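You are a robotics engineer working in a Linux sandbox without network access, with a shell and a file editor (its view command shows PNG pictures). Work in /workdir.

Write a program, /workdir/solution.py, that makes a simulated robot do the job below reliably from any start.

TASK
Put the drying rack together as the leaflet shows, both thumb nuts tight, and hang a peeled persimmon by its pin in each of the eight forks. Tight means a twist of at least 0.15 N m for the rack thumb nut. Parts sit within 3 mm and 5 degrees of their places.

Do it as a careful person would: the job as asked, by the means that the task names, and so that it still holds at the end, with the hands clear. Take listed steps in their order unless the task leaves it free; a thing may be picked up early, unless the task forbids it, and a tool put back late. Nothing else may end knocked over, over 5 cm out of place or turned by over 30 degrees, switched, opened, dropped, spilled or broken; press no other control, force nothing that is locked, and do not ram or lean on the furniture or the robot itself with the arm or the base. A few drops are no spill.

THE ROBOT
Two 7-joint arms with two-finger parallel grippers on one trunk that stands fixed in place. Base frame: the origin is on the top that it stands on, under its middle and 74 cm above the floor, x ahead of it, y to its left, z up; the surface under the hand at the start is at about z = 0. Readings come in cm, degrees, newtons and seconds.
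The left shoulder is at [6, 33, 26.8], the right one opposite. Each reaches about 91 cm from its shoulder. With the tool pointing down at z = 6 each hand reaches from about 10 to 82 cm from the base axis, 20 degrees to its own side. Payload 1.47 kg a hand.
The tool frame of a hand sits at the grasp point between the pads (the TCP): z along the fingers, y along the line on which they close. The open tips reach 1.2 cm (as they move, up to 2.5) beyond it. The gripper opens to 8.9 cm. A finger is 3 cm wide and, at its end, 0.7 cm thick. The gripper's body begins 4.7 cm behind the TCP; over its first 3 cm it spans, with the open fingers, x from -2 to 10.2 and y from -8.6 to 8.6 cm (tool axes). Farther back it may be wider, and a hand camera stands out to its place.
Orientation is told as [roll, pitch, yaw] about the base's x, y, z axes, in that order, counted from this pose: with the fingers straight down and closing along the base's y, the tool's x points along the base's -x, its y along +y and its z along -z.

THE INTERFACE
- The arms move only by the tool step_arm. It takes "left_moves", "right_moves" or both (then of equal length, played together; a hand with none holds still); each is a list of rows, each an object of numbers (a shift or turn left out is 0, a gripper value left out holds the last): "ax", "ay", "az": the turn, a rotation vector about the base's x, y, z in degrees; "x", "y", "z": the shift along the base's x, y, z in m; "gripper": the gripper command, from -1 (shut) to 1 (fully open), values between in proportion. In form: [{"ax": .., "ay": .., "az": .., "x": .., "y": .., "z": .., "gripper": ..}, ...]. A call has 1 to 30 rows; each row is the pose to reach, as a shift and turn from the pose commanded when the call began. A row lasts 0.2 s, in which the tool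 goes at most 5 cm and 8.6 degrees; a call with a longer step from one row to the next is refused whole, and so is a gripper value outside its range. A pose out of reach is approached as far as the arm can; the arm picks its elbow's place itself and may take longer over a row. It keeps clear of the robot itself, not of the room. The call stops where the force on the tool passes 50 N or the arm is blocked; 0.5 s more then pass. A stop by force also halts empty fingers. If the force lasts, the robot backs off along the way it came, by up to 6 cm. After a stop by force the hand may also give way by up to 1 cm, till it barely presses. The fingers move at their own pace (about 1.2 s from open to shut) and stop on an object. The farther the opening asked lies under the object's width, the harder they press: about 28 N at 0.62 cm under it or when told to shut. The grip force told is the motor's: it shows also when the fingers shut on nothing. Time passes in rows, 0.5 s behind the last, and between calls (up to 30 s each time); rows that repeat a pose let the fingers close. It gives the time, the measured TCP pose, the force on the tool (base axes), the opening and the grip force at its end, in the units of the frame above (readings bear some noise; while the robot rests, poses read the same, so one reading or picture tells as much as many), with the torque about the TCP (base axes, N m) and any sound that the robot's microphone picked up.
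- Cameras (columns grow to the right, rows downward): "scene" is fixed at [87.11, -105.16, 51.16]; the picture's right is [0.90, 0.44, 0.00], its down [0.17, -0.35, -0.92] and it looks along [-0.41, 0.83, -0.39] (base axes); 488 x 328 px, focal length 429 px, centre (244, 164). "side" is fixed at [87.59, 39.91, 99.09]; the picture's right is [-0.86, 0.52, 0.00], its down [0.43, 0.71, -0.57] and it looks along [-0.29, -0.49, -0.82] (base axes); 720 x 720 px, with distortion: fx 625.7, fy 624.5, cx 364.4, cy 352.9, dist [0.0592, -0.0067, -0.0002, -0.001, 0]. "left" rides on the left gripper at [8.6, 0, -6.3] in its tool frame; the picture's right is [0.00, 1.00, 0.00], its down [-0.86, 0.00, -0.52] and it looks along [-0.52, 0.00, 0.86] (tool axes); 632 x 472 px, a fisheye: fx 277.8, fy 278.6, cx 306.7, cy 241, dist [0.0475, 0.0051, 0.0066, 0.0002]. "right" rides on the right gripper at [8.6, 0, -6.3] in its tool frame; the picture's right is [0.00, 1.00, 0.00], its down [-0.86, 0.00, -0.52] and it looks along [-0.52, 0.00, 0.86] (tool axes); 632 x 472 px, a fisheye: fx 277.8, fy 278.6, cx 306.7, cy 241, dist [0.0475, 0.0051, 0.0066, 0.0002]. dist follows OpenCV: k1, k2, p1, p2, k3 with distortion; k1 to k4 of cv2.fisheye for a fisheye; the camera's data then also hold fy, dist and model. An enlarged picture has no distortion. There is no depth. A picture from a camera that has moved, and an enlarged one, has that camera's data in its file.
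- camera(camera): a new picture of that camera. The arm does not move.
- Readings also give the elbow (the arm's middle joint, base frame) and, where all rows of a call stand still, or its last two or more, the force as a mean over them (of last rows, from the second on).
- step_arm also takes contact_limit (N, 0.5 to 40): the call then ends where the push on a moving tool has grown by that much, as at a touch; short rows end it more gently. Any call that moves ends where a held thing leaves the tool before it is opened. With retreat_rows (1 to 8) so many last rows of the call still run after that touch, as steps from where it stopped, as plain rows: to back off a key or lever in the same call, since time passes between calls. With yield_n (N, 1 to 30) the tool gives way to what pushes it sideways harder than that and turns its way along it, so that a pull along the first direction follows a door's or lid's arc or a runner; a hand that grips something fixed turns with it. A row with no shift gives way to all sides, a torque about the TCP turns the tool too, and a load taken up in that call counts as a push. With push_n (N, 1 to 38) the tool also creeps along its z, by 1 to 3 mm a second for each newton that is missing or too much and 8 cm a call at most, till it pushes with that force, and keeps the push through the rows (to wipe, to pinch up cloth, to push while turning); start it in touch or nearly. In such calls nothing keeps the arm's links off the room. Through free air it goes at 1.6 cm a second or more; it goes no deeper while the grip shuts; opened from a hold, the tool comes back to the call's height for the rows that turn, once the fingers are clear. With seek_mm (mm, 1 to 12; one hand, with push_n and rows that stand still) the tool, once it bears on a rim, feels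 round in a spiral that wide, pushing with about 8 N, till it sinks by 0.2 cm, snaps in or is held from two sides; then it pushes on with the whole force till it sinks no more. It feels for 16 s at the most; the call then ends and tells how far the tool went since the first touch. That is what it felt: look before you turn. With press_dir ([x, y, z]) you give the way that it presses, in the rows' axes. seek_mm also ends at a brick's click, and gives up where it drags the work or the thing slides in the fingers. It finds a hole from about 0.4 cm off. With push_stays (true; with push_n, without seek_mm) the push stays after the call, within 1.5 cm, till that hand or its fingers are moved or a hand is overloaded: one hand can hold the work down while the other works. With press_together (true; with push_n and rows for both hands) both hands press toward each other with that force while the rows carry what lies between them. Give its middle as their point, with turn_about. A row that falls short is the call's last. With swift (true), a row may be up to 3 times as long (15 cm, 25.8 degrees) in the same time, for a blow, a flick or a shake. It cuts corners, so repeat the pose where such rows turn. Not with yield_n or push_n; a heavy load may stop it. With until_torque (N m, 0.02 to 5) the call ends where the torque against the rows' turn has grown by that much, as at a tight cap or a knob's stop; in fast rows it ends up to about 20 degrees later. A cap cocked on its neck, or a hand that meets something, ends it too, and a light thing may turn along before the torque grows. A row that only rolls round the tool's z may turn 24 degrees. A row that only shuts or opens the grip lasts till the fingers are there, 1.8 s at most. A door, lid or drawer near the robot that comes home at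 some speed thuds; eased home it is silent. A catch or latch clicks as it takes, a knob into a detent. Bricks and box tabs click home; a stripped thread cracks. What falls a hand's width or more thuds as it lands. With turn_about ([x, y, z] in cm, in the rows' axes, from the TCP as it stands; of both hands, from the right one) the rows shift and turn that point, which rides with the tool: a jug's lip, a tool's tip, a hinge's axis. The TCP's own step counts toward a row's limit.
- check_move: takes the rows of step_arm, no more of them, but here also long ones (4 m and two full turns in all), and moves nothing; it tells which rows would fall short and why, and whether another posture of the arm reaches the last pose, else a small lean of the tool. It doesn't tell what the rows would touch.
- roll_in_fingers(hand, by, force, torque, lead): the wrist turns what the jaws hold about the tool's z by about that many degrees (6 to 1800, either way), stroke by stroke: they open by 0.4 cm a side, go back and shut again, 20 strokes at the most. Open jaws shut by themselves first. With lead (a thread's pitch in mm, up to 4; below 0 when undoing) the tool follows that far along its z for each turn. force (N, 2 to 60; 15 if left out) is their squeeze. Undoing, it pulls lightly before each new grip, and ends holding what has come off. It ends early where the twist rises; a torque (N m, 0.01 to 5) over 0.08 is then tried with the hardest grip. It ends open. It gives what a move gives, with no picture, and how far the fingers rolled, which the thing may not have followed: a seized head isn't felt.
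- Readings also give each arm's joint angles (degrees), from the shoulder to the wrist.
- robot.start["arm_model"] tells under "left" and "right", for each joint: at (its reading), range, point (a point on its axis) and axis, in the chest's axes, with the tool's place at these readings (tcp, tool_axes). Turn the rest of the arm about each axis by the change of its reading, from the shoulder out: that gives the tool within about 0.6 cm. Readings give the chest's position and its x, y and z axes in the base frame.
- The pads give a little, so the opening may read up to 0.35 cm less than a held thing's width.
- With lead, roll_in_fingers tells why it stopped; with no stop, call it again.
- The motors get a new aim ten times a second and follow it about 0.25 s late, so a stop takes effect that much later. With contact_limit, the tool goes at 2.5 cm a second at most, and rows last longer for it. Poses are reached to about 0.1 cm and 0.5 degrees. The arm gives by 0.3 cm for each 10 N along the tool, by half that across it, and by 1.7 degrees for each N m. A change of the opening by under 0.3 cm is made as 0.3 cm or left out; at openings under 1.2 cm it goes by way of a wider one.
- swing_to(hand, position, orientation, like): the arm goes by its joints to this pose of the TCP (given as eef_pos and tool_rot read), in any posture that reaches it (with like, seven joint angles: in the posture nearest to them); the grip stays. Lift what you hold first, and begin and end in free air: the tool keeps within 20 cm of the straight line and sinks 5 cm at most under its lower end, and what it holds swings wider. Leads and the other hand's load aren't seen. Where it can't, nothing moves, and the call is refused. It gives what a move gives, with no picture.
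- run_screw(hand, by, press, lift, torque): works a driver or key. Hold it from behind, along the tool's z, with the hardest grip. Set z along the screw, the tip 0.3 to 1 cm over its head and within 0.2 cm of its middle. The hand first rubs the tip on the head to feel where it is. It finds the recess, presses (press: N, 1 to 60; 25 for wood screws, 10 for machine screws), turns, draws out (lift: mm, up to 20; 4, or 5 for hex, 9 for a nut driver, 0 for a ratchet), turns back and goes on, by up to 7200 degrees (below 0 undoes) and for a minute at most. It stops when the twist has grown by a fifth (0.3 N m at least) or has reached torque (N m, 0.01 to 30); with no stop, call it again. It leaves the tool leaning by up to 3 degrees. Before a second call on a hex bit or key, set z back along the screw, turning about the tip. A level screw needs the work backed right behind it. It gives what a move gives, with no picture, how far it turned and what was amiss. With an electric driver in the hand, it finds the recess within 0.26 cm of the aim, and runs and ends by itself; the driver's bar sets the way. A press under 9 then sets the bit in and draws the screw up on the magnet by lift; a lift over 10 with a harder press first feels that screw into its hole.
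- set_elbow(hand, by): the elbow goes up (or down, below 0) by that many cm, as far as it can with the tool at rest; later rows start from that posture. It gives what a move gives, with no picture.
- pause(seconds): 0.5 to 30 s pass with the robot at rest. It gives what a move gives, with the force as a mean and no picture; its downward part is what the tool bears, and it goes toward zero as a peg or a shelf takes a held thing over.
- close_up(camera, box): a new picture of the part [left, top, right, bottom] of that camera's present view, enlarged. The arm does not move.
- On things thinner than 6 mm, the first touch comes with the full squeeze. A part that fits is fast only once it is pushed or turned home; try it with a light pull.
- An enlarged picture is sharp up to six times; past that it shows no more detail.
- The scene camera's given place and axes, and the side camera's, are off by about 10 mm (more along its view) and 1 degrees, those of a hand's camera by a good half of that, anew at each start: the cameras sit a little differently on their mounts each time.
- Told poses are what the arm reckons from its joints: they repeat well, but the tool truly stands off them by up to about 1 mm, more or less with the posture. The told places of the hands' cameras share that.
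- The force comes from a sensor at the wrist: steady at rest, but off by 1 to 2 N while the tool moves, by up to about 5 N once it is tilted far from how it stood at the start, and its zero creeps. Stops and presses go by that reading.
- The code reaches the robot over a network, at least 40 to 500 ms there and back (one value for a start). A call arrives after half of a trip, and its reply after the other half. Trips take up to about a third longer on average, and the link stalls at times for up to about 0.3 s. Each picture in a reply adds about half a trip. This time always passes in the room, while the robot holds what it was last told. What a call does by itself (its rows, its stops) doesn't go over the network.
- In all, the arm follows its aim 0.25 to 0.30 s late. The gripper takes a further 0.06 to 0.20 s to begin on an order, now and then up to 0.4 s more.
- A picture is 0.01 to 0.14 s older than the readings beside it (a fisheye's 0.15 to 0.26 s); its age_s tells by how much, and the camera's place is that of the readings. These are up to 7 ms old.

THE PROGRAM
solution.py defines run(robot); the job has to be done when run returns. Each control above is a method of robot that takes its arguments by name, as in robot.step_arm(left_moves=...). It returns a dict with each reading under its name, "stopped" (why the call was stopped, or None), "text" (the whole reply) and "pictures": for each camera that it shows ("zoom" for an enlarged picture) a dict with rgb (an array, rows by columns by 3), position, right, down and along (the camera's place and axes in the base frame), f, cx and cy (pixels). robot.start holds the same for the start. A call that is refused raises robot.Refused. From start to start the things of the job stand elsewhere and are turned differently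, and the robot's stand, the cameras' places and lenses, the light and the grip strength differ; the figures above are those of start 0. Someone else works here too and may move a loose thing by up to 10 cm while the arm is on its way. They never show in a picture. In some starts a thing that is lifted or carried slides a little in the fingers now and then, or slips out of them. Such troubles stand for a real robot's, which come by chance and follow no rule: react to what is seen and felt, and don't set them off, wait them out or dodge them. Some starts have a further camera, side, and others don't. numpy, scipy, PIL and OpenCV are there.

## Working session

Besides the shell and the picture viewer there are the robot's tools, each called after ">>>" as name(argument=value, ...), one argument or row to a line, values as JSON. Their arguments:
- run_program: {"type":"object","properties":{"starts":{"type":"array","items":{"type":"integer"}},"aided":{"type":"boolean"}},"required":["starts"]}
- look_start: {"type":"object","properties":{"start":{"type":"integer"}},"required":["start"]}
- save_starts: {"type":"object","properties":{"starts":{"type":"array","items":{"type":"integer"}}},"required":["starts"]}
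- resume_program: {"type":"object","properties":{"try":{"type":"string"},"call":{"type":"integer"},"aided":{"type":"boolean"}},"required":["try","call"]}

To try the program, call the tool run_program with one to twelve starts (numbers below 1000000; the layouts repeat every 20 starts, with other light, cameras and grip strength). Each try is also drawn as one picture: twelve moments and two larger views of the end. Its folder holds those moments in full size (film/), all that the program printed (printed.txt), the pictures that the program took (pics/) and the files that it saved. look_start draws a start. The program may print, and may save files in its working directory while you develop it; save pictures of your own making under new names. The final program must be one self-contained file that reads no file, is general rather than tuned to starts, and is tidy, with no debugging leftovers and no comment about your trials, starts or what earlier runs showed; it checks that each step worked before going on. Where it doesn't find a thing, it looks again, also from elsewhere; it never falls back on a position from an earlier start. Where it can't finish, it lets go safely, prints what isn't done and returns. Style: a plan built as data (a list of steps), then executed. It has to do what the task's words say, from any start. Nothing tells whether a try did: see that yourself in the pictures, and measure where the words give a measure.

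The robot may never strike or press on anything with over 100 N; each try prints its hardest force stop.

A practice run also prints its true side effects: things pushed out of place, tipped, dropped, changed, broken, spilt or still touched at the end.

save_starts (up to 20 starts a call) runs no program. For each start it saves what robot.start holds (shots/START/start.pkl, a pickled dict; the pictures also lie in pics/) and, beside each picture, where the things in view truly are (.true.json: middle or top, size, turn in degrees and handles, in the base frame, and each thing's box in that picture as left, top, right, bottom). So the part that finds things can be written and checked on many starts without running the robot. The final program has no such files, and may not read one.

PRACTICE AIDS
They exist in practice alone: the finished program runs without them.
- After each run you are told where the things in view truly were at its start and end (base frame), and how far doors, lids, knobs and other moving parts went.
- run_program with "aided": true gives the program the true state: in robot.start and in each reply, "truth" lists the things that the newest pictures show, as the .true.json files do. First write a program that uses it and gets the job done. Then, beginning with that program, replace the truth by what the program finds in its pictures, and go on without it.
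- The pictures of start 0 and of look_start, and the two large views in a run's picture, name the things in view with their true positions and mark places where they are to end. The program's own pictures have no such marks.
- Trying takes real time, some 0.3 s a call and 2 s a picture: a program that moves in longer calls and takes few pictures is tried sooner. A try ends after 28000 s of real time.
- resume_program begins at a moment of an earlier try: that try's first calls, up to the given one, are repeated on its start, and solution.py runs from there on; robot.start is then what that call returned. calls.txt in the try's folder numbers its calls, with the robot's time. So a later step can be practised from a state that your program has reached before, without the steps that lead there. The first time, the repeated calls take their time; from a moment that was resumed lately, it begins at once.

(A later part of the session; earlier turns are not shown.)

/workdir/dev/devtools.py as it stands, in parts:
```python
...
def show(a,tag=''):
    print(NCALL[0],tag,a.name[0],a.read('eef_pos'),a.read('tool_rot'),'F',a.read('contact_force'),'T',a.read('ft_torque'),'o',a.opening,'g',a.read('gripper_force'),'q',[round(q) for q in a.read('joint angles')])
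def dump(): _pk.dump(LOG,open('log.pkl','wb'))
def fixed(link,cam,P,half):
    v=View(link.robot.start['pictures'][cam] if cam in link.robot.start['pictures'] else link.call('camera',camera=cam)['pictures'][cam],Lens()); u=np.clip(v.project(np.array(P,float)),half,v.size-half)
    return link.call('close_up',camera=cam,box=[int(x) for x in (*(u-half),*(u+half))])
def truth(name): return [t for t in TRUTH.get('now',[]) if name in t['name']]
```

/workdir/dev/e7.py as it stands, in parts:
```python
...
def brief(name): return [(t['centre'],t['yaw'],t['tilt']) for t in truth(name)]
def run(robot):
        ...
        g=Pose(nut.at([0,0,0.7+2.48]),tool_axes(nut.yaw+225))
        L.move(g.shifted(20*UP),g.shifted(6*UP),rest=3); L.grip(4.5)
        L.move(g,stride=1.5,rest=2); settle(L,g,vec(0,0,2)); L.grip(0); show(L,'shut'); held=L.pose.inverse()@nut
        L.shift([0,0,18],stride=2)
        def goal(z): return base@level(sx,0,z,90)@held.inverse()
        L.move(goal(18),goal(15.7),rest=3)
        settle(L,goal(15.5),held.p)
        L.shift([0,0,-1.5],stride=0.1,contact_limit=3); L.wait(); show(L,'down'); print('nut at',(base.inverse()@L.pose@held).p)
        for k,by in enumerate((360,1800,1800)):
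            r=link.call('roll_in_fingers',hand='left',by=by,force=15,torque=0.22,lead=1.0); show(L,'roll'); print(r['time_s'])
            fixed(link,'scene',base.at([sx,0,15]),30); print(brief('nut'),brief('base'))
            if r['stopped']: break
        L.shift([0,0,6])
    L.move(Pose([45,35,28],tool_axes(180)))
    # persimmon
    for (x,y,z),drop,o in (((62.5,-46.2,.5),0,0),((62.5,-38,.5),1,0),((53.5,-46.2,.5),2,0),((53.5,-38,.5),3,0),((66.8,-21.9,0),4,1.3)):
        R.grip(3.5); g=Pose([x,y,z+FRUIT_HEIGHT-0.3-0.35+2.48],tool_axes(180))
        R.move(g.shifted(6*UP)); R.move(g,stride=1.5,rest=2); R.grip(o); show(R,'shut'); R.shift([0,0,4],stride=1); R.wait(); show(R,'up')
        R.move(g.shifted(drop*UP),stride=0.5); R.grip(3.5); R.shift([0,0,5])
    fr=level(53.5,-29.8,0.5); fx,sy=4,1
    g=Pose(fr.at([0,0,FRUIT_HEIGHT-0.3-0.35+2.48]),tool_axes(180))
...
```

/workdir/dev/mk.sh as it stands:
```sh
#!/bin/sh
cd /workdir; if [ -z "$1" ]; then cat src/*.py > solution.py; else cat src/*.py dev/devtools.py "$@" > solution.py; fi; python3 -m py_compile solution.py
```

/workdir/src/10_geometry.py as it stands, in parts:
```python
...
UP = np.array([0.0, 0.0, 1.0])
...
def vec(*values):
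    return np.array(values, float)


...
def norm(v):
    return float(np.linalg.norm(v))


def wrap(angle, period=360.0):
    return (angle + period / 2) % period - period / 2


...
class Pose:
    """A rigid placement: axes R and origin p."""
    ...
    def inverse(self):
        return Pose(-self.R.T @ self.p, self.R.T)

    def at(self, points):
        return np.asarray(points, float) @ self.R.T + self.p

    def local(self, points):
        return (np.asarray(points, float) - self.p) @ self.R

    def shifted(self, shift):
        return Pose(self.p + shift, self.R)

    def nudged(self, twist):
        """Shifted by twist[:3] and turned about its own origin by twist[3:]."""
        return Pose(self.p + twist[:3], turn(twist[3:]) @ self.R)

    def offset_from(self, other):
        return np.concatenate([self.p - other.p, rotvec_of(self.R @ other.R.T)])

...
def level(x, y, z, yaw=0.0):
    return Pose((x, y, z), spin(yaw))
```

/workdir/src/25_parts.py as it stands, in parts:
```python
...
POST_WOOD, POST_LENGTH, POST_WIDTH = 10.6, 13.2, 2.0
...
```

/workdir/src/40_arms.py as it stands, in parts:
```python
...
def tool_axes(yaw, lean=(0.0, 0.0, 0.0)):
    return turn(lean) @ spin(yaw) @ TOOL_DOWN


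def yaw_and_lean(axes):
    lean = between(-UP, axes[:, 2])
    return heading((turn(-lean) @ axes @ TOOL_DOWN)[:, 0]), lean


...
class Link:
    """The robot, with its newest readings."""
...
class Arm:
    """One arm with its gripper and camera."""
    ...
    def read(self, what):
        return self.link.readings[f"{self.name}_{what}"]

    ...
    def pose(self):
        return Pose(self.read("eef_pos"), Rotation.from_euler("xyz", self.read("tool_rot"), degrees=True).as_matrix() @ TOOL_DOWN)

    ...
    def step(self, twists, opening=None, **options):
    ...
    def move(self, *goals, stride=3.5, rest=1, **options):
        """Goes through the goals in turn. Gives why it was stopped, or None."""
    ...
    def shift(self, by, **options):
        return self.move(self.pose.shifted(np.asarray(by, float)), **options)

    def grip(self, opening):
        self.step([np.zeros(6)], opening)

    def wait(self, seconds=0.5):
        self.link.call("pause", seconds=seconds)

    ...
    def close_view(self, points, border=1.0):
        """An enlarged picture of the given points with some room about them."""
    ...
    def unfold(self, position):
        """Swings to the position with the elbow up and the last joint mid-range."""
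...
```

>>> run_program(
  starts=[22,42],
  aided=true,
)

```text
start 22: the program crashed; ended at 264 s after 59 calls; force stops 0; side effects: none; picture: runs/010_start22/film.png
truly, at the start (base frame, cm): drying rack base middle [51.8, -4.5, 2.4], turned 176.0 degrees; rack post middle [41.5, -42.5, 7.1], turned 90.0 degrees; rack post middle [41.5, -33.5, 7.1], turned 90.0 degrees; fork rail middle [52.0, 27.4, 2.3], turned -179.0 degrees; peeled persimmon middle [62.5, -46.2, 3.8], turned 90.0 degrees; peeled persimmon middle [62.5, -38.0, 3.8], turned 127.0 degrees; peeled persimmon middle [66.8, -21.9, 3.3], turned 14.0 degrees; peeled persimmon middle [53.5, -46.2, 3.8], turned -159.0 degrees; peeled persimmon middle [53.5, -38.0, 3.8], turned -122.0 degrees; peeled persimmon middle [53.5, -29.8, 3.8], turned -85.0 degrees; peeled persimmon middle [62.7, 15.5, 3.8], turned -47.0 degrees; peeled persimmon middle [54.2, 15.4, 3.8], turned -10.0 degrees; rack thumb nut middle [47.7, 14.1, 1.5], turned -91.0 degrees; rack thumb nut middle [39.6, 12.3, 1.5], turned -151.0 degrees; drying rack leaflet middle [24.2, -6.5, 13.3], turned 92.0 degrees; fork rail tray middle [52.1, 22.4, 0.8], turned 91.0 degrees
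truly, at the end (base frame, cm): drying rack base middle [51.8, -4.5, 2.4], turned 176.0 degrees; rack post middle [59.7, -5.0, 8.6], turned 86.0 degrees; rack post middle [43.8, -4.0, 8.6], turned 84.0 degrees; fork rail middle [51.8, -4.6, 13.3], turned 176.0 degrees; peeled persimmon middle [62.5, -46.2, 3.8], turned 90.0 degrees; peeled persimmon middle [62.5, -38.0, 3.8], turned 127.0 degrees; peeled persimmon middle [66.8, -21.9, 3.3], turned 14.0 degrees; peeled persimmon middle [53.5, -46.2, 3.8], turned -159.0 degrees; peeled persimmon middle [53.5, -38.0, 3.8], turned -122.0 degrees; peeled persimmon middle [53.5, -29.8, 3.8], turned -85.0 degrees; peeled persimmon middle [62.7, 15.5, 3.8], turned -47.0 degrees; peeled persimmon middle [54.2, 15.4, 3.8], turned -10.0 degrees; rack thumb nut middle [43.8, -4.0, 15.0], turned -126.0 degrees; rack thumb nut middle [39.6, 12.3, 1.5], turned -151.0 degrees; drying rack leaflet middle [24.2, -6.5, 13.3], turned 92.0 degrees; persimmon tray middle [52.5, -38.0, 1.3], turned 90.0 degrees
g 26.8 q [24, 15, 22, 108, -7, 59, 0]
nut at [ 8.01  0.02 14.68]
   [48 roll_in_fingers] fingers rolled: 360.0 | strokes: 3
48 roll l [43.73, -4.02, 17.77] [-0.2, 0.0, -49.0] F [-0.1, 0.1, 0.0] T [-0.02, -0.01, -0.02] o 3.92 g 0.1 q [-5, 23, 55, 107, -21, 61, -170]
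133.0
[([43.8, -4.0, 15.5], -116.0, 0), ([39.6, 12.3, 1.5], -151.0, 0)] [([51.8, -4.5, 2.4], 176.0, 0)]
   [50 roll_in_fingers] fingers rolled: 910.0 | strokes: 6
50 roll l [43.77, -4.01, 17.65] [0.0, 0.6, -58.9] F [0.0, 0.2, 0.0] T [-0.04, 0.01, -0.01] o 3.92 g 0.0 q [-10, 28, 63, 106, -28, 64, -175]
194.8
[([43.8, -4.0, 15.3], 55.0, 0), ([39.6, 12.3, 1.5], -151.0, 0)] [([51.8, -4.5, 2.4], 176.0, 0)]
   [52 roll_in_fingers] fingers rolled: 900.0 | strokes: 6
52 roll l [43.74, -4.07, 17.5] [0.3, 0.5, -58.8] F [0.2, 0.5, -0.2] T [-0.09, 0.04, -0.01] o 3.92 g 0.0 q [-10, 27, 63, 107, -28, 63, -175]
257.9
[([43.8, -4.0, 15.0], -126.0, 0), ([39.6, 12.3, 1.5], -151.0, 0)] [([51.8, -4.5, 2.4], 176.0, 0)]
   [55 step_arm] left hand out of reach, approached as far as the arm can: row 5 (row 5: joint 7 at its end (1 is at the shoulder); short by 1.0 cm and 9.0 degrees)
   [56 step_arm] left hand out of reach, approached as far as the arm can: row 2 (row 2: joint 7 at its end (1 is at the shoulder); short by 1.0 cm and 1.0 degrees)
   [58 step_arm] left hand out of reach, approached as far as the arm can: row 1 (row 1: joint 7 at its end (1 is at the shoulder); short by 1.1 cm and 7.0 degrees)
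Traceback (most recent call last):
  File "solution.py", line 706, in run
    L.move(g,stride=1.5,rest=2); settle(L,g,vec(0,0,2)); L.grip(0); show(L,'shut'); held=L.pose.inverse()@nut
                                 ~~~~~~^^^^^^^^^^^^^^^^
  File "solution.py", line 675, in settle
    a.step([e,e])
    ~~~~~~^^^^^^^
  File "solution.py", line 598, in step
    return self.link.call("step_arm", **{f"{self.name}_moves": rows}, **options)["stopped"]
           ~~~~~~~~~~~~~~^^^^^^^^^^^^^^^^^^^^^^^^^^^^^^^^^^^^^^^^^^^^^^^^^^^^^^^
  File "solution.py", line 655, in _logged
    r=_call(self,control,**a); NCALL[0]+=1
  File "solution.py", line 536, in call
    raise Trouble(f"{control} was refused: {refusal}") from None
<run_path>.Trouble: step_arm was refused: row 1 steps farther than a row can; nothing moved

start 42: the program crashed; ended at 260 s after 63 calls; force stops 0; side effects: none; picture: runs/010_start42/film.png
truly, at the start (base frame, cm): drying rack base middle [51.8, -4.5, 2.4], turned 176.0 degrees; rack post middle [41.5, -42.5, 7.1], turned 90.0 degrees; rack post middle [41.5, -33.5, 7.1], turned 90.0 degrees; fork rail middle [52.0, 27.4, 2.3], turned -179.0 degrees; peeled persimmon middle [62.5, -46.2, 3.8], turned 90.0 degrees; peeled persimmon middle [62.5, -38.0, 3.8], turned 127.0 degrees; peeled persimmon middle [66.8, -21.9, 3.3], turned 14.0 degrees; peeled persimmon middle [53.5, -46.2, 3.8], turned -159.0 degrees; peeled persimmon middle [53.5, -38.0, 3.8], turned -122.0 degrees; peeled persimmon middle [53.5, -29.8, 3.8], turned -85.0 degrees; peeled persimmon middle [62.7, 15.5, 3.8], turned -47.0 degrees; peeled persimmon middle [54.2, 15.4, 3.8], turned -10.0 degrees; rack thumb nut middle [47.7, 14.1, 1.5], turned -91.0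 degrees; rack thumb nut middle [39.6, 12.3, 1.5], turned -151.0 degrees; fork rail tray middle [52.1, 22.4, 0.8], turned 91.0 degrees; drying rack leaflet middle [24.2, -6.5, 13.3], turned 92.0 degrees
truly, at the end (base frame, cm): drying rack base middle [51.8, -4.5, 2.4], turned 176.0 degrees; rack post middle [59.7, -5.0, 8.6], turned 86.0 degrees; rack post middle [43.8, -4.0, 8.6], turned 84.0 degrees; fork rail middle [51.7, -4.3, 13.3], turned 176.0 degrees; peeled persimmon middle [62.5, -46.2, 3.8], turned 90.0 degrees; peeled persimmon middle [62.5, -38.0, 3.8], turned 127.0 degrees; peeled persimmon middle [66.8, -21.9, 3.3], turned 14.0 degrees; peeled persimmon middle [53.5, -46.2, 3.8], turned -159.0 degrees; peeled persimmon middle [53.5, -38.0, 3.8], turned -122.0 degrees; peeled persimmon middle [53.5, -29.8, 3.8], turned -85.0 degrees; peeled persimmon middle [62.7, 15.5, 3.8], turned -47.0 degrees; peeled persimmon middle [54.2, 15.4, 3.8], turned -10.0 degrees; rack thumb nut middle [43.8, -3.9, 15.0], turned -126.0 degrees; rack thumb nut middle [39.6, 12.3, 1.5], turned -151.0 degrees; drying rack leaflet middle [24.2, -6.5, 13.3], turned 92.0 degrees; persimmon tray middle [52.5, -38.0, 1.3], turned 90.0 degrees
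20.8 q [24, 15, 22, 108, -7, 58, 0]
nut at [ 8.02 -0.01 14.68]
   [52 roll_in_fingers] fingers rolled: 360.0 | strokes: 3
52 roll l [43.83, -3.84, 17.72] [0.0, 0.1, -49.0] F [0.1, 0.4, 0.0] T [-0.06, 0.01, 0.01] o 3.93 g 0.1 q [-4, 22, 55, 108, -21, 61, -170]
131.2
[([43.8, -4.0, 15.5], -116.0, 0), ([39.6, 12.3, 1.5], -151.0, 0)] [([51.8, -4.5, 2.4], 176.0, 0)]
   [54 roll_in_fingers] fingers rolled: 910.0 | strokes: 6
54 roll l [43.83, -3.89, 17.39] [-0.2, -0.6, -59.6] F [-0.1, 0.6, 0.0] T [-0.09, -0.01, 0.01] o 3.93 g 0.1 q [-13, 28, 66, 108, -29, 62, -175]
192.5
[([43.8, -4.0, 15.3], 55.0, 0), ([39.6, 12.3, 1.5], -151.0, 0)] [([51.8, -4.5, 2.4], 176.0, 0)]
   [56 roll_in_fingers] fingers rolled: 900.0 | strokes: 6
56 roll l [43.86, -3.66, 17.09] [-0.8, -0.3, -60.0] F [-0.2, 0.3, 0.1] T [-0.06, -0.02, 0.0] o 3.93 g 0.1 q [-14, 30, 67, 108, -30, 63, -176]
254.2
[([43.8, -3.9, 15.0], -126.0, 0), ([39.6, 12.3, 1.5], -151.0, 0)] [([51.8, -4.5, 2.4], 176.0, 0)]
   [59 step_arm] left hand out of reach, approached as far as the arm can: row 5 (row 5: joint 7 at its end (1 is at the shoulder); short by 1.0 cm and 10.0 degrees)
   [60 step_arm] left hand out of reach, approached as far as the arm can: row 2 (row 2: joint 7 at its end (1 is at the shoulder); short by 3.3 cm and 1.0 degrees)
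   [62 step_arm] left hand out of reach, approached as far as the arm can: row 1 (row 1: joint 7 at its end (1 is at the shoulder); short by 1.2 cm and 7.0 degrees)
Traceback (most recent call last):
  File "solution.py", line 706, in run
    L.move(g,stride=1.5,rest=2); settle(L,g,vec(0,0,2)); L.grip(0); show(L,'shut'); held=L.pose.inverse()@nut
                                 ~~~~~~^^^^^^^^^^^^^^^^
  File "solution.py", line 675, in settle
    a.step([e,e])
    ~~~~~~^^^^^^^
  File "solution.py", line 598, in step
    return self.link.call("step_arm", **{f"{self.name}_moves": rows}, **options)["stopped"]
           ~~~~~~~~~~~~~~^^^^^^^^^^^^^^^^^^^^^^^^^^^^^^^^^^^^^^^^^^^^^^^^^^^^^^^
  File "solution.py", line 655, in _logged
    r=_call(self,control,**a); NCALL[0]+=1
  File "solution.py", line 536, in call
    raise Trouble(f"{control} was refused: {refusal}") from None
<run_path>.Trouble: step_arm was refused: row 1 steps farther than a row can; nothing moved
```

```bash
cd /workdir; python3 - <<'E'
s=open('dev/e7.py').read()
a=s.index("        for k,by in enumerate((360"); b=s.index("        L.shift([0,0,6])")
s=s[:a]+'''        home=L.pose; y0=yaw_and_lean(home.R)[0]; total=0
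        def roll(by,rate,dz,**o):
            n=math.ceil(abs(by)/rate); e=Pose(home.p-UP*total/3600,L.pose.R).offset_from(L.pose)
            return L.step([np.r_[e[:3]+[0,0,dz*k/n],0,0,by*k/n] for k in range(1,n+1)],**o)
        L.grip(3.8); roll(90,22.5,0); L.grip(0)
        for k in range(16):
            a0=L.pose.yaw
            st=roll(-180,22.5 if total<1700 else 6,-0.05,until_torque=0.06); total+=-wrap(L.pose.yaw-a0+90)+90
            show(L,f'stroke {total:.0f}')
            if st: break
            L.grip(3.8); roll(180,22.5,0); L.grip(0)
        for k in range(30):
            L.step([[0,0,0,0,0,-3]]*2); tz=L.read('ft_torque')[2]; print(round(L.pose.yaw,1),tz,L.opening,end=' | ')
            if abs(tz)>(0.25 if sx>0 else 0.8): break
        L.wait(1); show(L,'held'); L.grip(3.8); show(L,'open')
        fixed(link,'scene',base.at([sx,0,15]),30); print(brief('nut'),brief('base'),brief('rail'))
'''+s[b:]
open('dev/e8.py','w').write(s)
E
dev/mk.sh dev/e8.py
```

```text
(no output)
```

>>> run_program(
  starts=[22],
  aided=true,
)

```text
start 22: the program crashed; ended at 119 s after 59 calls; force stops 0; side effects: gam knob0 is still touched; picture: runs/011_start22/film.png
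truly, at the start (base frame, cm): drying rack base middle [51.8, -4.5, 2.4], turned 176.0 degrees; rack post middle [41.5, -42.5, 7.1], turned 90.0 degrees; rack post middle [41.5, -33.5, 7.1], turned 90.0 degrees; fork rail middle [52.0, 27.4, 2.3], turned -179.0 degrees; peeled persimmon middle [62.5, -46.2, 3.8], turned 90.0 degrees; peeled persimmon middle [62.5, -38.0, 3.8], turned 127.0 degrees; peeled persimmon middle [66.8, -21.9, 3.3], turned 14.0 degrees; peeled persimmon middle [53.5, -46.2, 3.8], turned -159.0 degrees; peeled persimmon middle [53.5, -38.0, 3.8], turned -122.0 degrees; peeled persimmon middle [53.5, -29.8, 3.8], turned -85.0 degrees; peeled persimmon middle [62.7, 15.5, 3.8], turned -47.0 degrees; peeled persimmon middle [54.2, 15.4, 3.8], turned -10.0 degrees; rack thumb nut middle [47.7, 14.1, 1.5], turned -91.0 degrees; rack thumb nut middle [39.6, 12.3, 1.5], turned -151.0 degrees; drying rack leaflet middle [24.2, -6.5, 13.3], turned 92.0 degrees; fork rail tray middle [52.1, 22.4, 0.8], turned 91.0 degrees
truly, at the end (base frame, cm): drying rack base middle [51.8, -4.5, 2.4], turned 176.0 degrees; rack post middle [60.0, -5.1, 8.6], turned 86.0 degrees; rack post middle [44.1, -4.3, 8.7], turned 86.0 degrees; fork rail middle [52.3, -4.8, 13.4], turned 178.0 degrees; peeled persimmon middle [62.5, -46.2, 3.8], turned 90.0 degrees; peeled persimmon middle [62.5, -38.0, 3.8], turned 127.0 degrees; peeled persimmon middle [66.8, -21.9, 3.3], turned 14.0 degrees; peeled persimmon middle [53.5, -46.2, 3.8], turned -159.0 degrees; peeled persimmon middle [53.5, -38.0, 3.8], turned -122.0 degrees; peeled persimmon middle [53.5, -29.8, 3.8], turned -85.0 degrees; peeled persimmon middle [62.7, 15.5, 3.8], turned -47.0 degrees; peeled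 persimmon middle [54.2, 15.4, 3.8], turned -10.0 degrees; rack thumb nut middle [43.8, -3.8, 15.6], turned -46.0 degrees; rack thumb nut middle [39.6, 12.3, 1.5], turned -151.0 degrees; drying rack leaflet middle [24.2, -6.5, 13.3], turned 92.0 degrees; persimmon tray middle [52.5, -38.0, 1.3], turned 90.0 degrees
   [16 step_arm] stopped in row 5 (right hand): the force on the tool changed by as much as was asked; the commanded pose now lies on the row's line, as far along as the tool got
foot [ 8.   -0.05  4.6 ]
   [25 step_arm] stopped in row 6 (right hand): the force on the tool changed by as much as was asked; the commanded pose now lies on the row's line, as far along as the tool got
foot [-8.02 -0.06  4.57]
33 shut l [52.08, 27.43, 4.19] [0.0, -0.3, -179.3] F [-0.1, 0.2, 0.3] T [-0.04, 0.05, 0.01] o 2.4 g 27.1 q [4, 17, 3, 130, -1, 34, 8]
   [36 step_arm] stopped in row 18 (left hand): the force on the tool changed by as much as was asked; the commanded pose now lies on the row's line, as far along as the tool got
rail at [ 0.01  0.01 12.48]
47 shut l [47.74, 14.13, 3.68] [0.1, -0.1, 156.0] F [0.0, 0.4, -0.1] T [-0.05, 0.01, -0.01] o 2.6 g 26.8 q [13, 17, 11, 131, -6, 32, 5]
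   [54 step_arm] stopped in row 6 (left hand): the force on the tool changed by as much as was asked; the commanded pose now lies on the row's line, as far along as the tool got
55 down l [43.89, -3.96, 18.4] [0.1, 0.1, 131.0] F [-0.1, 0.0, 0.1] T [-0.03, -0.01, -0.01] o 2.6 g 26.4 q [24, 15, 23, 107, -6, 59, 0]
nut at [ 7.97 -0.   15.22]
Traceback (most recent call last):
  File "solution.py", line 719, in run
    st=roll(-180,22.5 if total<1700 else 6,-0.05,until_torque=0.06); total+=-wrap(L.pose.yaw-a0+90)+90
  File "solution.py", line 715, in roll
    return L.step([np.r_[e[:3]+[0,0,dz*k/n],0,0,by*k/n] for k in range(1,n+1)],**o)
           ~~~~~~^^^^^^^^^^^^^^^^^^^^^^^^^^^^^^^^^^^^^^^^^^^^^^^^^^^^^^^^^^^^^^^^^^
  File "solution.py", line 598, in step
    return self.link.call("step_arm", **{f"{self.name}_moves": rows}, **options)["stopped"]
           ~~~~~~~~~~~~~~^^^^^^^^^^^^^^^^^^^^^^^^^^^^^^^^^^^^^^^^^^^^^^^^^^^^^^^
  File "solution.py", line 655, in _logged
    r=_call(self,control,**a); NCALL[0]+=1
  File "solution.py", line 536, in call
    raise Trouble(f"{control} was refused: {refusal}") from None
<run_path>.Trouble: step_arm was refused: row 1 steps farther than a row can; nothing moved
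```

```bash
cd /workdir; cut -c1-900 runs/011_start22/printed.txt | grep -v "^   \[.*force on the tool changed"
```

```text
foot [ 8.   -0.05  4.6 ]
foot [-8.02 -0.06  4.57]
33 shut l [52.08, 27.43, 4.19] [0.0, -0.3, -179.3] F [-0.1, 0.2, 0.3] T [-0.04, 0.05, 0.01] o 2.4 g 27.1 q [4, 17, 3, 130, -1, 34, 8]
rail at [ 0.01  0.01 12.48]
47 shut l [47.74, 14.13, 3.68] [0.1, -0.1, 156.0] F [0.0, 0.4, -0.1] T [-0.05, 0.01, -0.01] o 2.6 g 26.8 q [13, 17, 11, 131, -6, 32, 5]
55 down l [43.89, -3.96, 18.4] [0.1, 0.1, 131.0] F [-0.1, 0.0, 0.1] T [-0.03, -0.01, -0.01] o 2.6 g 26.4 q [24, 15, 23, 107, -6, 59, 0]
nut at [ 7.97 -0.   15.22]
Traceback (most recent call last):
  File "solution.py", line 719, in run
    st=roll(-180,22.5 if total<1700 else 6,-0.05,until_torque=0.06); total+=-wrap(L.pose.yaw-a0+90)+90
  File "solution.py", line 715, in roll
    return L.step([np.r_[e[:3]+[0,0,dz*k/n],0,0,by*k/n] for k in range(1,n+1)],**o)
           ~~~~~~^^^^^^^^^^^^^^^^^^^^^^^^^^^^^^^^^^^^^^^^^^^^^^^^^^^^^^^^^^^^^^^^^^
  File "solution.py", line 598, in step
    return self.link.call("step_arm", **{f"{self.name}_moves": rows}, **options)["stopped"]
           ~~~~~~~~~~~~~~^^^^^^^^^^^^^^^^^^^^^^^^^^^^^^^^^^^^^^^^^^^^^^^^^^^^^^^
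  File "solution.py", line 655, in _logged
    r=_call(self,control,**a); NCALL[0]+=1
  File "solution.py", line 536, in call
    raise Trouble(f"{control} was refused: {refusal}") from None
<run_path>.Trouble: step_arm was refused: row 1 steps farther than a row can; nothing moved
```

```bash
cd /workdir; grep -h "foot\|rail at\|nut at" runs/010_*/printed.txt; cat > dev/e9.py <<'E'
def settle(a,goal,point,tol=0.03):
    for k in range(6):
        e=goal.offset_from(a.pose); miss=norm((goal.at(point)-a.pose.at(point))[:2])
        if miss<tol and norm(e[3:])<0.6: break
        e[3:]=0 if norm(e[3:])<0.6 else e[3:]
        e[:3]=goal.at(point)-a.pose.nudged(np.r_[0,0,0,e[3:]]).at(point)
        a.step([e,e])
def brief(name): return [(t['centre'],t['yaw'],t['tilt']) for t in truth(name)]
def scan(a,base,held,goal,z0,depth,offs,limit):
    for dx,dy in offs:
        g=goal(z0).shifted(base.R@vec(dx,dy,0)); a.move(g.shifted(0.4*UP),g,stride=0.4); settle(a,g,held.p); f0=a.force; t0=np.array(a.read('ft_torque'))
        p0=base.local((a.pose@held).p)
        n=round(depth/0.1); st=a.step([[0,0,-0.1*k,0,0,0] for k in range(1,n+1)],contact_limit=limit)
        print('PECK',(dx,dy),p0,'->',base.local((a.pose@held).p),'F',base.R.T@(a.force-f0),'T',base.R.T@(a.read('ft_torque')-t0),'stop' if st else '')
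        a.step([[0,0,z0+0.3-base.local((a.pose@held).p)[2],0,0,0]]*2)
def run(robot):
    link=Link(robot); L=Arm(link,'left'); R=Arm(link,'right')
    R.move(Pose([42,-40,36],R.pose.R)); L.move(Pose([42,25,36],L.pose.R))
    R.unfold(vec(45,-40,36)); L.unfold(vec(45,35,36))
    base=level(51.8,-4.53,0,176.05)
    R.grip(4)
    for y,sx in ((-33.5,8),(-42.5,-8)):
        post=level(41.5,y,0.5,90)
        g=Pose(post.at([0,0,POST_WOOD-2.2+2.5]),tool_axes(post.yaw+90))
        R.move(g.shifted(12*UP),g.shifted(5*UP)); R.move(g,stride=1.5,rest=3); R.grip(0); held=R.pose.inverse()@post
        R.shift([0,0,14],stride=2)
        def goal(z): return base@level(sx,0,z,-90)@held.inverse()
        if R.move(goal(13),goal(5.3),rest=3): return
        if sx>0: scan(R,base,held,goal,5.1,1.2,[(0,0)]+[(d,0) for d in (.1,.2,.3,-.1,-.2,-.3)]+[(0,d) for d in (.1,.2,.3,-.1,-.2,-.3)],4)
        settle(R,goal(5.2),held.p)
        R.step([np.zeros(6)]*15,push_n=6,yield_n=1); show(R,'pushed'); print('foot',base.local((R.pose@held).p))
        R.grip(4); R.shift([0,0,12])
    R.move(Pose([45,-45,28],tool_axes(180)))
    L.grip(4.5); rail=level(52.05,27.4,1.5,0.6)
    g=Pose(rail.at([0,0,0.2+2.48]),tool_axes(rail.yaw+180))
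    L.move(g.shifted(14*UP),rest=3)
    L.move(g,stride=1.5,rest=2); L.grip(0); show(L,'shut'); held=L.pose.inverse()@rail
    L.shift([0,0,18],stride=2)
    def goal(z): return base@level(0,0,z,180)@held.inverse()
    L.move(goal(17.5),goal(15.5))
    scan(L,base,held,goal,15.5,1.0,[(0,0)]+[(d,0) for d in (.1,.2,.3,-.1,-.2,-.3)]+[(0,d) for d in (.1,.2,.3,-.1,-.2,-.3)],3)
    settle(L,goal(15.5),held.p)
    L.shift([0,0,-3.4],stride=0.2,contact_limit=4); L.wait(); print('rail at',(base.inverse()@L.pose@held).p)
    L.grip(4.5); L.shift([0,0,8])
    nut,sx=level(47.7,14.1,0.5,-91.2+22.5),8
    g=Pose(nut.at([0,0,0.7+2.48]),tool_axes(nut.yaw+225))
    L.move(g.shifted(20*UP),g.shifted(6*UP),rest=3); L.grip(4.5)
    L.move(g,stride=1.5,rest=2); settle(L,g,vec(0,0,2)); L.grip(0); show(L,'shut'); held=L.pose.inverse()@nut
    L.shift([0,0,18],stride=2)
    def goal(z): return base@level(sx,0,z,90)@held.inverse()
    L.move(goal(18),rest=3); L.close_view(base.at([[8,0,13],[8,0,20]]),1.5); L.move(goal(16.5),rest=3); L.close_view(base.at([[8,0,13],[8,0,18]]),1.5)
    scan(L,base,held,goal,15.5,1.0,[(0,0)]+[(d,0) for d in (.05,.1,.15,.2,-.05,-.1,-.15,-.2)]+[(0,d) for d in (.05,.1,.15,.2,-.05,-.1,-.15,-.2)],2.5)
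    fixed(link,'scene',base.at([sx,0,15]),60); print(brief('nut'),brief('base'),brief('rail'),brief('post'))
    dump()
E
dev/mk.sh dev/e9.py
```

```text
foot [ 8.   -0.03  2.03]
foot [-7.99 -0.05  2.02]
rail at [-0.04  0.06 12.52]
nut at [ 8.01  0.02 14.68]
foot [8.01 0.01 4.61]
foot [-7.99 -0.03  2.52]
rail at [-0.01 -0.03 12.41]
nut at [ 8.02 -0.01 14.68]
```

>>> run_program(
  starts=[22],
  aided=true,
)

```text
start 22: the program ran to its end; ended at 454 s after 310 calls; force stops 0; side effects: gam knob0 is still touched; picture: runs/012_start22/film.png
truly, at the start (base frame, cm): drying rack base middle [51.8, -4.5, 2.4], turned 176.0 degrees; rack post middle [41.5, -42.5, 7.1], turned 90.0 degrees; rack post middle [41.5, -33.5, 7.1], turned 90.0 degrees; fork rail middle [52.0, 27.4, 2.3], turned -179.0 degrees; peeled persimmon middle [62.5, -46.2, 3.8], turned 90.0 degrees; peeled persimmon middle [62.5, -38.0, 3.8], turned 127.0 degrees; peeled persimmon middle [66.8, -21.9, 3.3], turned 14.0 degrees; peeled persimmon middle [53.5, -46.2, 3.8], turned -159.0 degrees; peeled persimmon middle [53.5, -38.0, 3.8], turned -122.0 degrees; peeled persimmon middle [53.5, -29.8, 3.8], turned -85.0 degrees; peeled persimmon middle [62.7, 15.5, 3.8], turned -47.0 degrees; peeled persimmon middle [54.2, 15.4, 3.8], turned -10.0 degrees; rack thumb nut middle [47.7, 14.1, 1.5], turned -91.0 degrees; rack thumb nut middle [39.6, 12.3, 1.5], turned -151.0 degrees; drying rack leaflet middle [24.2, -6.5, 13.3], turned 92.0 degrees; fork rail tray middle [52.1, 22.4, 0.8], turned 91.0 degrees
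truly, at the end (base frame, cm): drying rack base middle [51.7, -4.4, 2.4], turned 176.0 degrees; rack post middle [59.7, -5.0, 8.6], turned 86.0 degrees; rack post middle [43.8, -3.8, 9.7], turned 86.0 degrees; fork rail middle [51.9, -4.3, 13.9], turned 176.0 degrees; peeled persimmon middle [62.5, -46.2, 3.8], turned 90.0 degrees; peeled persimmon middle [62.5, -38.0, 3.8], turned 127.0 degrees; peeled persimmon middle [66.8, -21.9, 3.3], turned 14.0 degrees; peeled persimmon middle [53.5, -46.2, 3.8], turned -159.0 degrees; peeled persimmon middle [53.5, -38.0, 3.8], turned -122.0 degrees; peeled persimmon middle [53.5, -29.8, 3.8], turned -85.0 degrees; peeled persimmon middle [62.7, 15.5, 3.8], turned -47.0 degrees; peeled persimmon middle [54.2, 15.4, 3.8], turned -10.0 degrees; rack thumb nut middle [43.9, -3.7, 16.7], turned -116.0 degrees; rack thumb nut middle [39.6, 12.3, 1.5], turned -151.0 degrees; drying rack leaflet middle [24.2, -6.5, 13.3], turned 92.0 degrees; persimmon tray middle [52.5, -38.0, 1.3], turned 90.0 degrees
 0.04  0.  ] stop
   [278 step_arm] stopped in row 10 (left hand): the force on the tool changed by as much as was asked; the commanded pose now lies on the row's line, as far along as the tool got
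PECK (0, 0.05) [ 8.01  0.04 15.44] -> [ 7.99  0.06 14.69] F [-0.09 -0.11  1.4 ] T [-0.01 -0.05  0.01] stop
   [282 step_arm] stopped in row 10 (left hand): the force on the tool changed by as much as was asked; the commanded pose now lies on the row's line, as far along as the tool got
PECK (0, 0.1) [ 8.02  0.11 15.52] -> [ 7.97  0.09 14.7 ] F [0.4  0.03 1.  ] T [ 0.07 -0.07  0.01] stop
   [285 step_arm] stopped in row 10 (left hand): the force on the tool changed by as much as was asked; the commanded pose now lies on the row's line, as far along as the tool got
PECK (0, 0.15) [ 8.01  0.13 15.51] -> [ 7.93  0.16 14.69] F [0.8  0.06 1.  ] T [ 0.06 -0.14 -0.01] stop
   [290 step_arm] stopped in row 10 (left hand): the force on the tool changed by as much as was asked; the commanded pose now lies on the row's line, as far along as the tool got
PECK (0, 0.2) [ 7.98  0.2  15.5 ] -> [ 7.94  0.17 14.7 ] F [ 0.71 -0.15  2.  ] T [ 0.07 -0.1  -0.01] stop
   [294 step_arm] stopped in row 10 (left hand): the force on the tool changed by as much as was asked; the commanded pose now lies on the row's line, as far along as the tool got
PECK (0, -0.05) [ 7.99 -0.06 15.49] -> [ 8.   -0.04 14.69] F [-0.33 -1.03  2.1 ] T [-0.1   0.05  0.  ] stop
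   [298 step_arm] stopped in row 10 (left hand): the force on the tool changed by as much as was asked; the commanded pose now lies on the row's line, as far along as the tool got
PECK (0, -0.1) [ 7.99 -0.12 15.52] -> [ 8.05 -0.11 14.68] F [-0.18 -0.31  1.9 ] T [-0.07  0.03  0.  ] stop
   [303 step_arm] stopped in row 10 (left hand): the force on the tool changed by as much as was asked; the commanded pose now lies on the row's line, as far along as the tool got
PECK (0, -0.15) [ 8.01 -0.16 15.53] -> [ 8.02 -0.13 14.7 ] F [ 0.13 -0.49  2.1 ] T [-0.1   0.04  0.  ] stop
   [308 step_arm] stopped in row 10 (left hand): the force on the tool changed by as much as was asked; the commanded pose now lies on the row's line, as far along as the tool got
PECK (0, -0.2) [ 7.99 -0.2  15.5 ] -> [ 8.01 -0.23 14.72] F [ 0.01 -0.1   0.7 ] T [-0.02  0.08  0.01] stop
[([43.9, -3.7, 16.7], -116.0, 1), ([39.6, 12.3, 1.5], -151.0, 0)] [([51.7, -4.4, 2.4], 176.0, 0)] [([51.9, -4.3, 13.9], 176.0, 4)] [([59.7, -5.0, 8.6], 86.0, 0), ([43.8, -3.8, 9.7], 86.0, 1)]
```

```bash
cd /workdir; cut -c1-300 runs/012_start22/printed.txt | grep -v "^   \[.*force on the tool changed" | sed 's/  */ /g'
```

```text
PECK (0, 0) [8.02 0.09 5.11] -> [8.01 0.02 4.57] F [-0.17 -0.41 -0.2 ] T [-0.05 -0.07 0. ] stop
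PECK (0.1, 0) [8.12 0.01 5.01] -> [ 8.08 -0.01 3.89] F [-0.01 0.2 0.1 ] T [-0.04 0.01 0.01] 
PECK (0.2, 0) [ 8.16 -0.07 5.08] -> [ 8.09 -0. 3.92] F [-0.61 0.06 0.6 ] T [-0.02 0.02 0.01] 
PECK (0.3, 0) [ 8.26 -0.06 5.14] -> [ 8.15 -0.01 4.03] F [-2.65 -0.88 1.3 ] T [0. 0.26 0.02] 
PECK (-0.1, 0) [ 7.9 -0.09 5.05] -> [ 7.87 -0.11 4.82] F [ 0.12 -0.29 1.1 ] T [0.04 0.05 0. ] stop
PECK (-0.2, 0) [ 7.86 -0. 5.16] -> [7.83 0.04 4.83] F [-0.11 0.09 1.3 ] T [0. 0. 0.01] stop
PECK (-0.3, 0) [7.72 0.02 5.1 ] -> [ 7.73 -0. 4.83] F [-0.01 0.1 0.8 ] T [-0.01 0.01 0. ] stop
PECK (0, 0.1) [8.08 0.1 5.1 ] -> [8.13 0.03 4.64] F [ 0.61 -0.16 0.5 ] T [-0.04 -0.05 0. ] stop
PECK (0, 0.2) [8.05 0.23 5.11] -> [8.05 0.23 4.83] F [ 0.01 -0.2 1.1 ] T [ 0.04 -0.02 0. ] stop
PECK (0, 0.3) [7.91 0.38 5.15] -> [7.95 0.37 4.82] F [0.19 0.21 0.9 ] T [-0.02 0.03 0.01] stop
PECK (0, -0.1) [ 8.01 -0.12 5.14] -> [ 8.13 -0.11 4.67] F [ 0.71 -0.05 0.7 ] T [ 0.03 -0.05 0. ] stop
PECK (0, -0.2) [ 7.93 -0.28 5.07] -> [ 7.98 -0.26 4.79] F [0.26 0.52 0.8 ] T [-0.01 -0.04 0. ] stop
PECK (0, -0.3) [ 8.02 -0.28 5.09] -> [ 8.03 -0.25 4.77] F [0.49 0.23 0.4 ] T [0.05 0.01 0.01] stop
118 pushed r [43.76, -3.97, 13.38] [0.6, -0.5, 176.1] F [0.4, 0.6, -0.2] T [-0.01, 0.06, 0.01] o 2.0 g 26.9 q [12, 10, 26, 123, -6, 50, 46]
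foot [8.17 0.01 2.51]
126 pushed r [59.8, -5.04, 12.96] [0.0, -0.7, 175.7] F [-0.3, 0.4, 5.2] T [-0.11, 0.1, 0.01] o 2.0 g 26.5 q [16, 33, 14, 89, -8, 60, 37]
foot [-7.89 0.05 2.02]
133 shut l [52.04, 27.4, 4.15] [-0.1, 0.0, -179.7] F [-0.2, 0.0, -0.1] T [-0.02, -0.01, 0.01] o 2.4 g 26.7 q [4, 17, 3, 130, -2, 33, 8]
PECK (0, 0) [ 0.01 0. 15.47] -> [ 0.01 0. 14.49] F [0. 0. 0.2] T [ 0.01 -0.02 0. ] 
PECK (0.1, 0) [ 0.1 0.04 15.48] -> [ 0.12 -0.02 14.43] F [-0.49 -0.23 0.2 ] T [ 0.04 -0.07 0. ] 
PECK (0.2, 0) [ 0.13 -0.08 15.52] -> [ 0.14 -0.06 14.52] F [ 0.2 0.01 -0.1 ] T [0.01 0.03 0. ] 
PECK (0.3, 0) [ 0.32 -0.02 15.47] -> [ 0.32 -0. 15.17] F [0.1 0.01 1.7 ] T [-0.01 -0.11 0. ] stop
PECK (-0.1, 0) [-0.18 -0.03 15.56] -> [-0.15 0.03 15.17] F [-0.2 -0.01 1.1 ] T [ 0. -0.07 -0.02] stop
PECK (-0.2, 0) [-0.12 -0.02 15.55] -> [-0.12 0.01 15.19] F [-0.08 -0.31 1.3 ] T [ 0.05 -0.1 0.01] stop
PECK (-0.3, 0) [-0.25 0.01 15.48] -> [-0.25 0.02 15.17] F [ 0.23 -0.39 1.4 ] T [0.04 0.05 0.01] stop
PECK (0, 0.1) [-0.02 0.12 15.51] -> [-0.08 0.09 15.13] F [ 0.41 -0.07 1.8 ] T [ 0.04 0.19 -0.02] stop
PECK (0, 0.2) [ 0.01 0.22 15.49] -> [-0.09 0.25 15.13] F [ 0.61 -0.16 2.5 ] T [-0.01 0.22 0. ] stop
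PECK (0, 0.3) [-0.02 0.31 15.54] -> [-0.06 0.3 15.09] F [0. 0. 0.7] T [-0.01 0.03 -0.02] stop
PECK (0, -0.1) [ 0.01 -0.08 15.51] -> [-0. -0.04 15.13] F [-0.09 -0.21 1.3 ] T [ 0.04 -0.1 0.01] stop
PECK (0, -0.2) [ 0.01 -0.18 15.52] -> [-0.09 -0.21 15.17] F [-0.21 0.09 1.3 ] T [-0. -0.11 -0.01] stop
PECK (0, -0.3) [ 0.02 -0.4 15.52] -> [ 0. -0.34 15.19] F [-0.01 0.1 1. ] T [-0.02 -0.13 -0.01] stop
rail at [ 0.03 -0.04 15.15]
234 shut l [47.69, 14.09, 3.64] [-0.1, 0.0, 156.1] F [0.2, 0.3, -0.2] T [-0.05, 0.04, 0.0] o 2.6 g 26.8 q [14, 17, 10, 131, -6, 32, 5]
PECK (0, 0) [ 8. -0.02 15.47] -> [ 7.98 -0.01 15.2 ] F [-0.21 0.09 1.1 ] T [-0.03 -0.03 0. ] stop
PECK (0.05, 0) [ 8.05 0. 15.5 ] -> [ 8.07 0.01 14.7 ] F [0. 0. 0.9] T [-0.01 -0.01 0. ] stop
PECK (0.1, 0) [ 8.11 -0.01 15.53] -> [ 8.1 0. 14.68] F [ 0.65 -0.66 1.7 ] T [-0.01 -0.01 0.02] stop
PECK (0.15, 0) [ 8.15 -0.02 15.47] -> [ 8.14 0.03 14.69] F [-0.14 -0.81 1.6 ] T [-0.14 -0.02 0.01] stop
PECK (0.2, 0) [ 8.19 0.01 15.57] -> [ 8.19 -0.04 14.69] F [0.29 0.12 2.8 ] T [-0.12 -0.03 -0.02] 
PECK (-0.05, 0) [ 7.97 -0. 15.52] -> [ 7.94 -0. 14.72] F [-0.34 0.58 2.1 ] T [0.05 0.18 0. ] stop
PECK (-0.1, 0) [ 7.92 -0.01 15.5 ] -> [ 7.89 0. 14.7 ] F [-0.53 -1.04 0.6 ] T [-0.12 0.11 -0.01] stop
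PECK (-0.15, 0) [ 7.84 0.01 15.6 ] -> [ 7.89 0.04 14.69] F [-0.64 -0.95 0.6 ] T [-0.01 0.09 0.01] stop
PECK (-0.2, 0) [ 7.81 -0.01 15.48] -> [ 7.82 0.01 15.48] F [-0.09 -0.21 -0.1 ] T [-0.04 0.04 0. ] stop
PECK (0, 0.05) [ 8.01 0.04 15.44] -> [ 7.99 0.06 14.69] F [-0.09 -0.11 1.4 ] T [-0.01 -0.05 0.01] stop
PECK (0, 0.1) [ 8.02 0.11 15.52] -> [ 7.97 0.09 14.7 ] F [0.4 0.03 1. ] T [ 0.07 -0.07 0.01] stop
PECK (0, 0.15) [ 8.01 0.13 15.51] -> [ 7.93 0.16 14.69] F [0.8 0.06 1. ] T [ 0.06 -0.14 -0.01] stop
PECK (0, 0.2) [ 7.98 0.2 15.5 ] -> [ 7.94 0.17 14.7 ] F [ 0.71 -0.15 2. ] T [ 0.07 -0.1 -0.01] stop
PECK (0, -0.05) [ 7.99 -0.06 15.49] -> [ 8. -0.04 14.69] F [-0.33 -1.03 2.1 ] T [-0.1 0.05 0. ] stop
PECK (0, -0.1) [ 7.99 -0.12 15.52] -> [ 8.05 -0.11 14.68] F [-0.18 -0.31 1.9 ] T [-0.07 0.03 0. ] stop
PECK (0, -0.15) [ 8.01 -0.16 15.53] -> [ 8.02 -0.13 14.7 ] F [ 0.13 -0.49 2.1 ] T [-0.1 0.04 0. ] stop
PECK (0, -0.2) [ 7.99 -0.2 15.5 ] -> [ 8.01 -0.23 14.72] F [ 0.01 -0.1 0.7 ] T [-0.02 0.08 0.01] stop
[([43.9, -3.7, 16.7], -116.0, 1), ([39.6, 12.3, 1.5], -151.0, 0)] [([51.7, -4.4, 2.4], 176.0, 0)] [([51.9, -4.3, 13.9], 176.0, 4)] [([59.7, -5.0, 8.6], 86.0, 0), ([43.8, -3.8, 9.7], 86.0, 1)]
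```

```bash
cd /workdir; cat > dev/e10.py <<'E'
def run(robot):
    link=Link(robot); L=Arm(link,'left'); R=Arm(link,'right')
    R.move(Pose([42,-40,36],R.pose.R)); L.move(Pose([42,25,36],L.pose.R))
    R.unfold(vec(45,-40,36)); L.unfold(vec(45,35,36))
    g=Pose([44,-4,20],tool_axes(176)); R.move(g,rest=2)
    def pr(tag): e=R.pose.offset_from(g); print(tag,e,'tip',R.pose.at([0,0,11])-g.at([0,0,11]))
    pr('arrive')
    for k in range(3): R.wait(1); pr('wait')
    for k in range(3): R.step([np.zeros(6)]*3); pr('zero rows')
    for k in range(4):
        R.step([[.5,.5,1.2,0,0,0],[0,0,.7,0,0,0],[0,0,.3,0,0,0],[0,0,0,0,0,0]]); pr('cycle')
    for k in range(6):
        R.step([[.5,.5,1.2,0,0,0],[.02,0,.7,0,0,0],[.02,0,.3,0,0,0],[0.02,0,0,0,0,0]]); pr('cycle+.02x')
    for k in range(6):
        R.step([[.5,.5,1.2,0,0,0],[0,.02,.7,0,0,0],[0,.02,.3,0,0,0],[0,.02,0,0,0,0]]); pr('cycle+.02y')
    for k in range(6):
        R.step([[0,0,-.1,0,0,0],[0,0,-.2,0,0,0]]); pr('down .2')
    for k in range(8):
        R.step([[.03,0,0,0,0,0]]*2); pr('x+.03')
    for k in range(8):
        R.step([[-.03,0,0,0,0,0]]*2); pr('x-.03')
    for k in range(8):
        R.step([[0,.03,0,0,0,0]]*2); pr('y+.03')
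    for k in range(8):
        R.step([[0,-.03,0,0,0,0]]*2); pr('y-.03')
E
dev/mk.sh dev/e10.py
```

```text
(no output)
```

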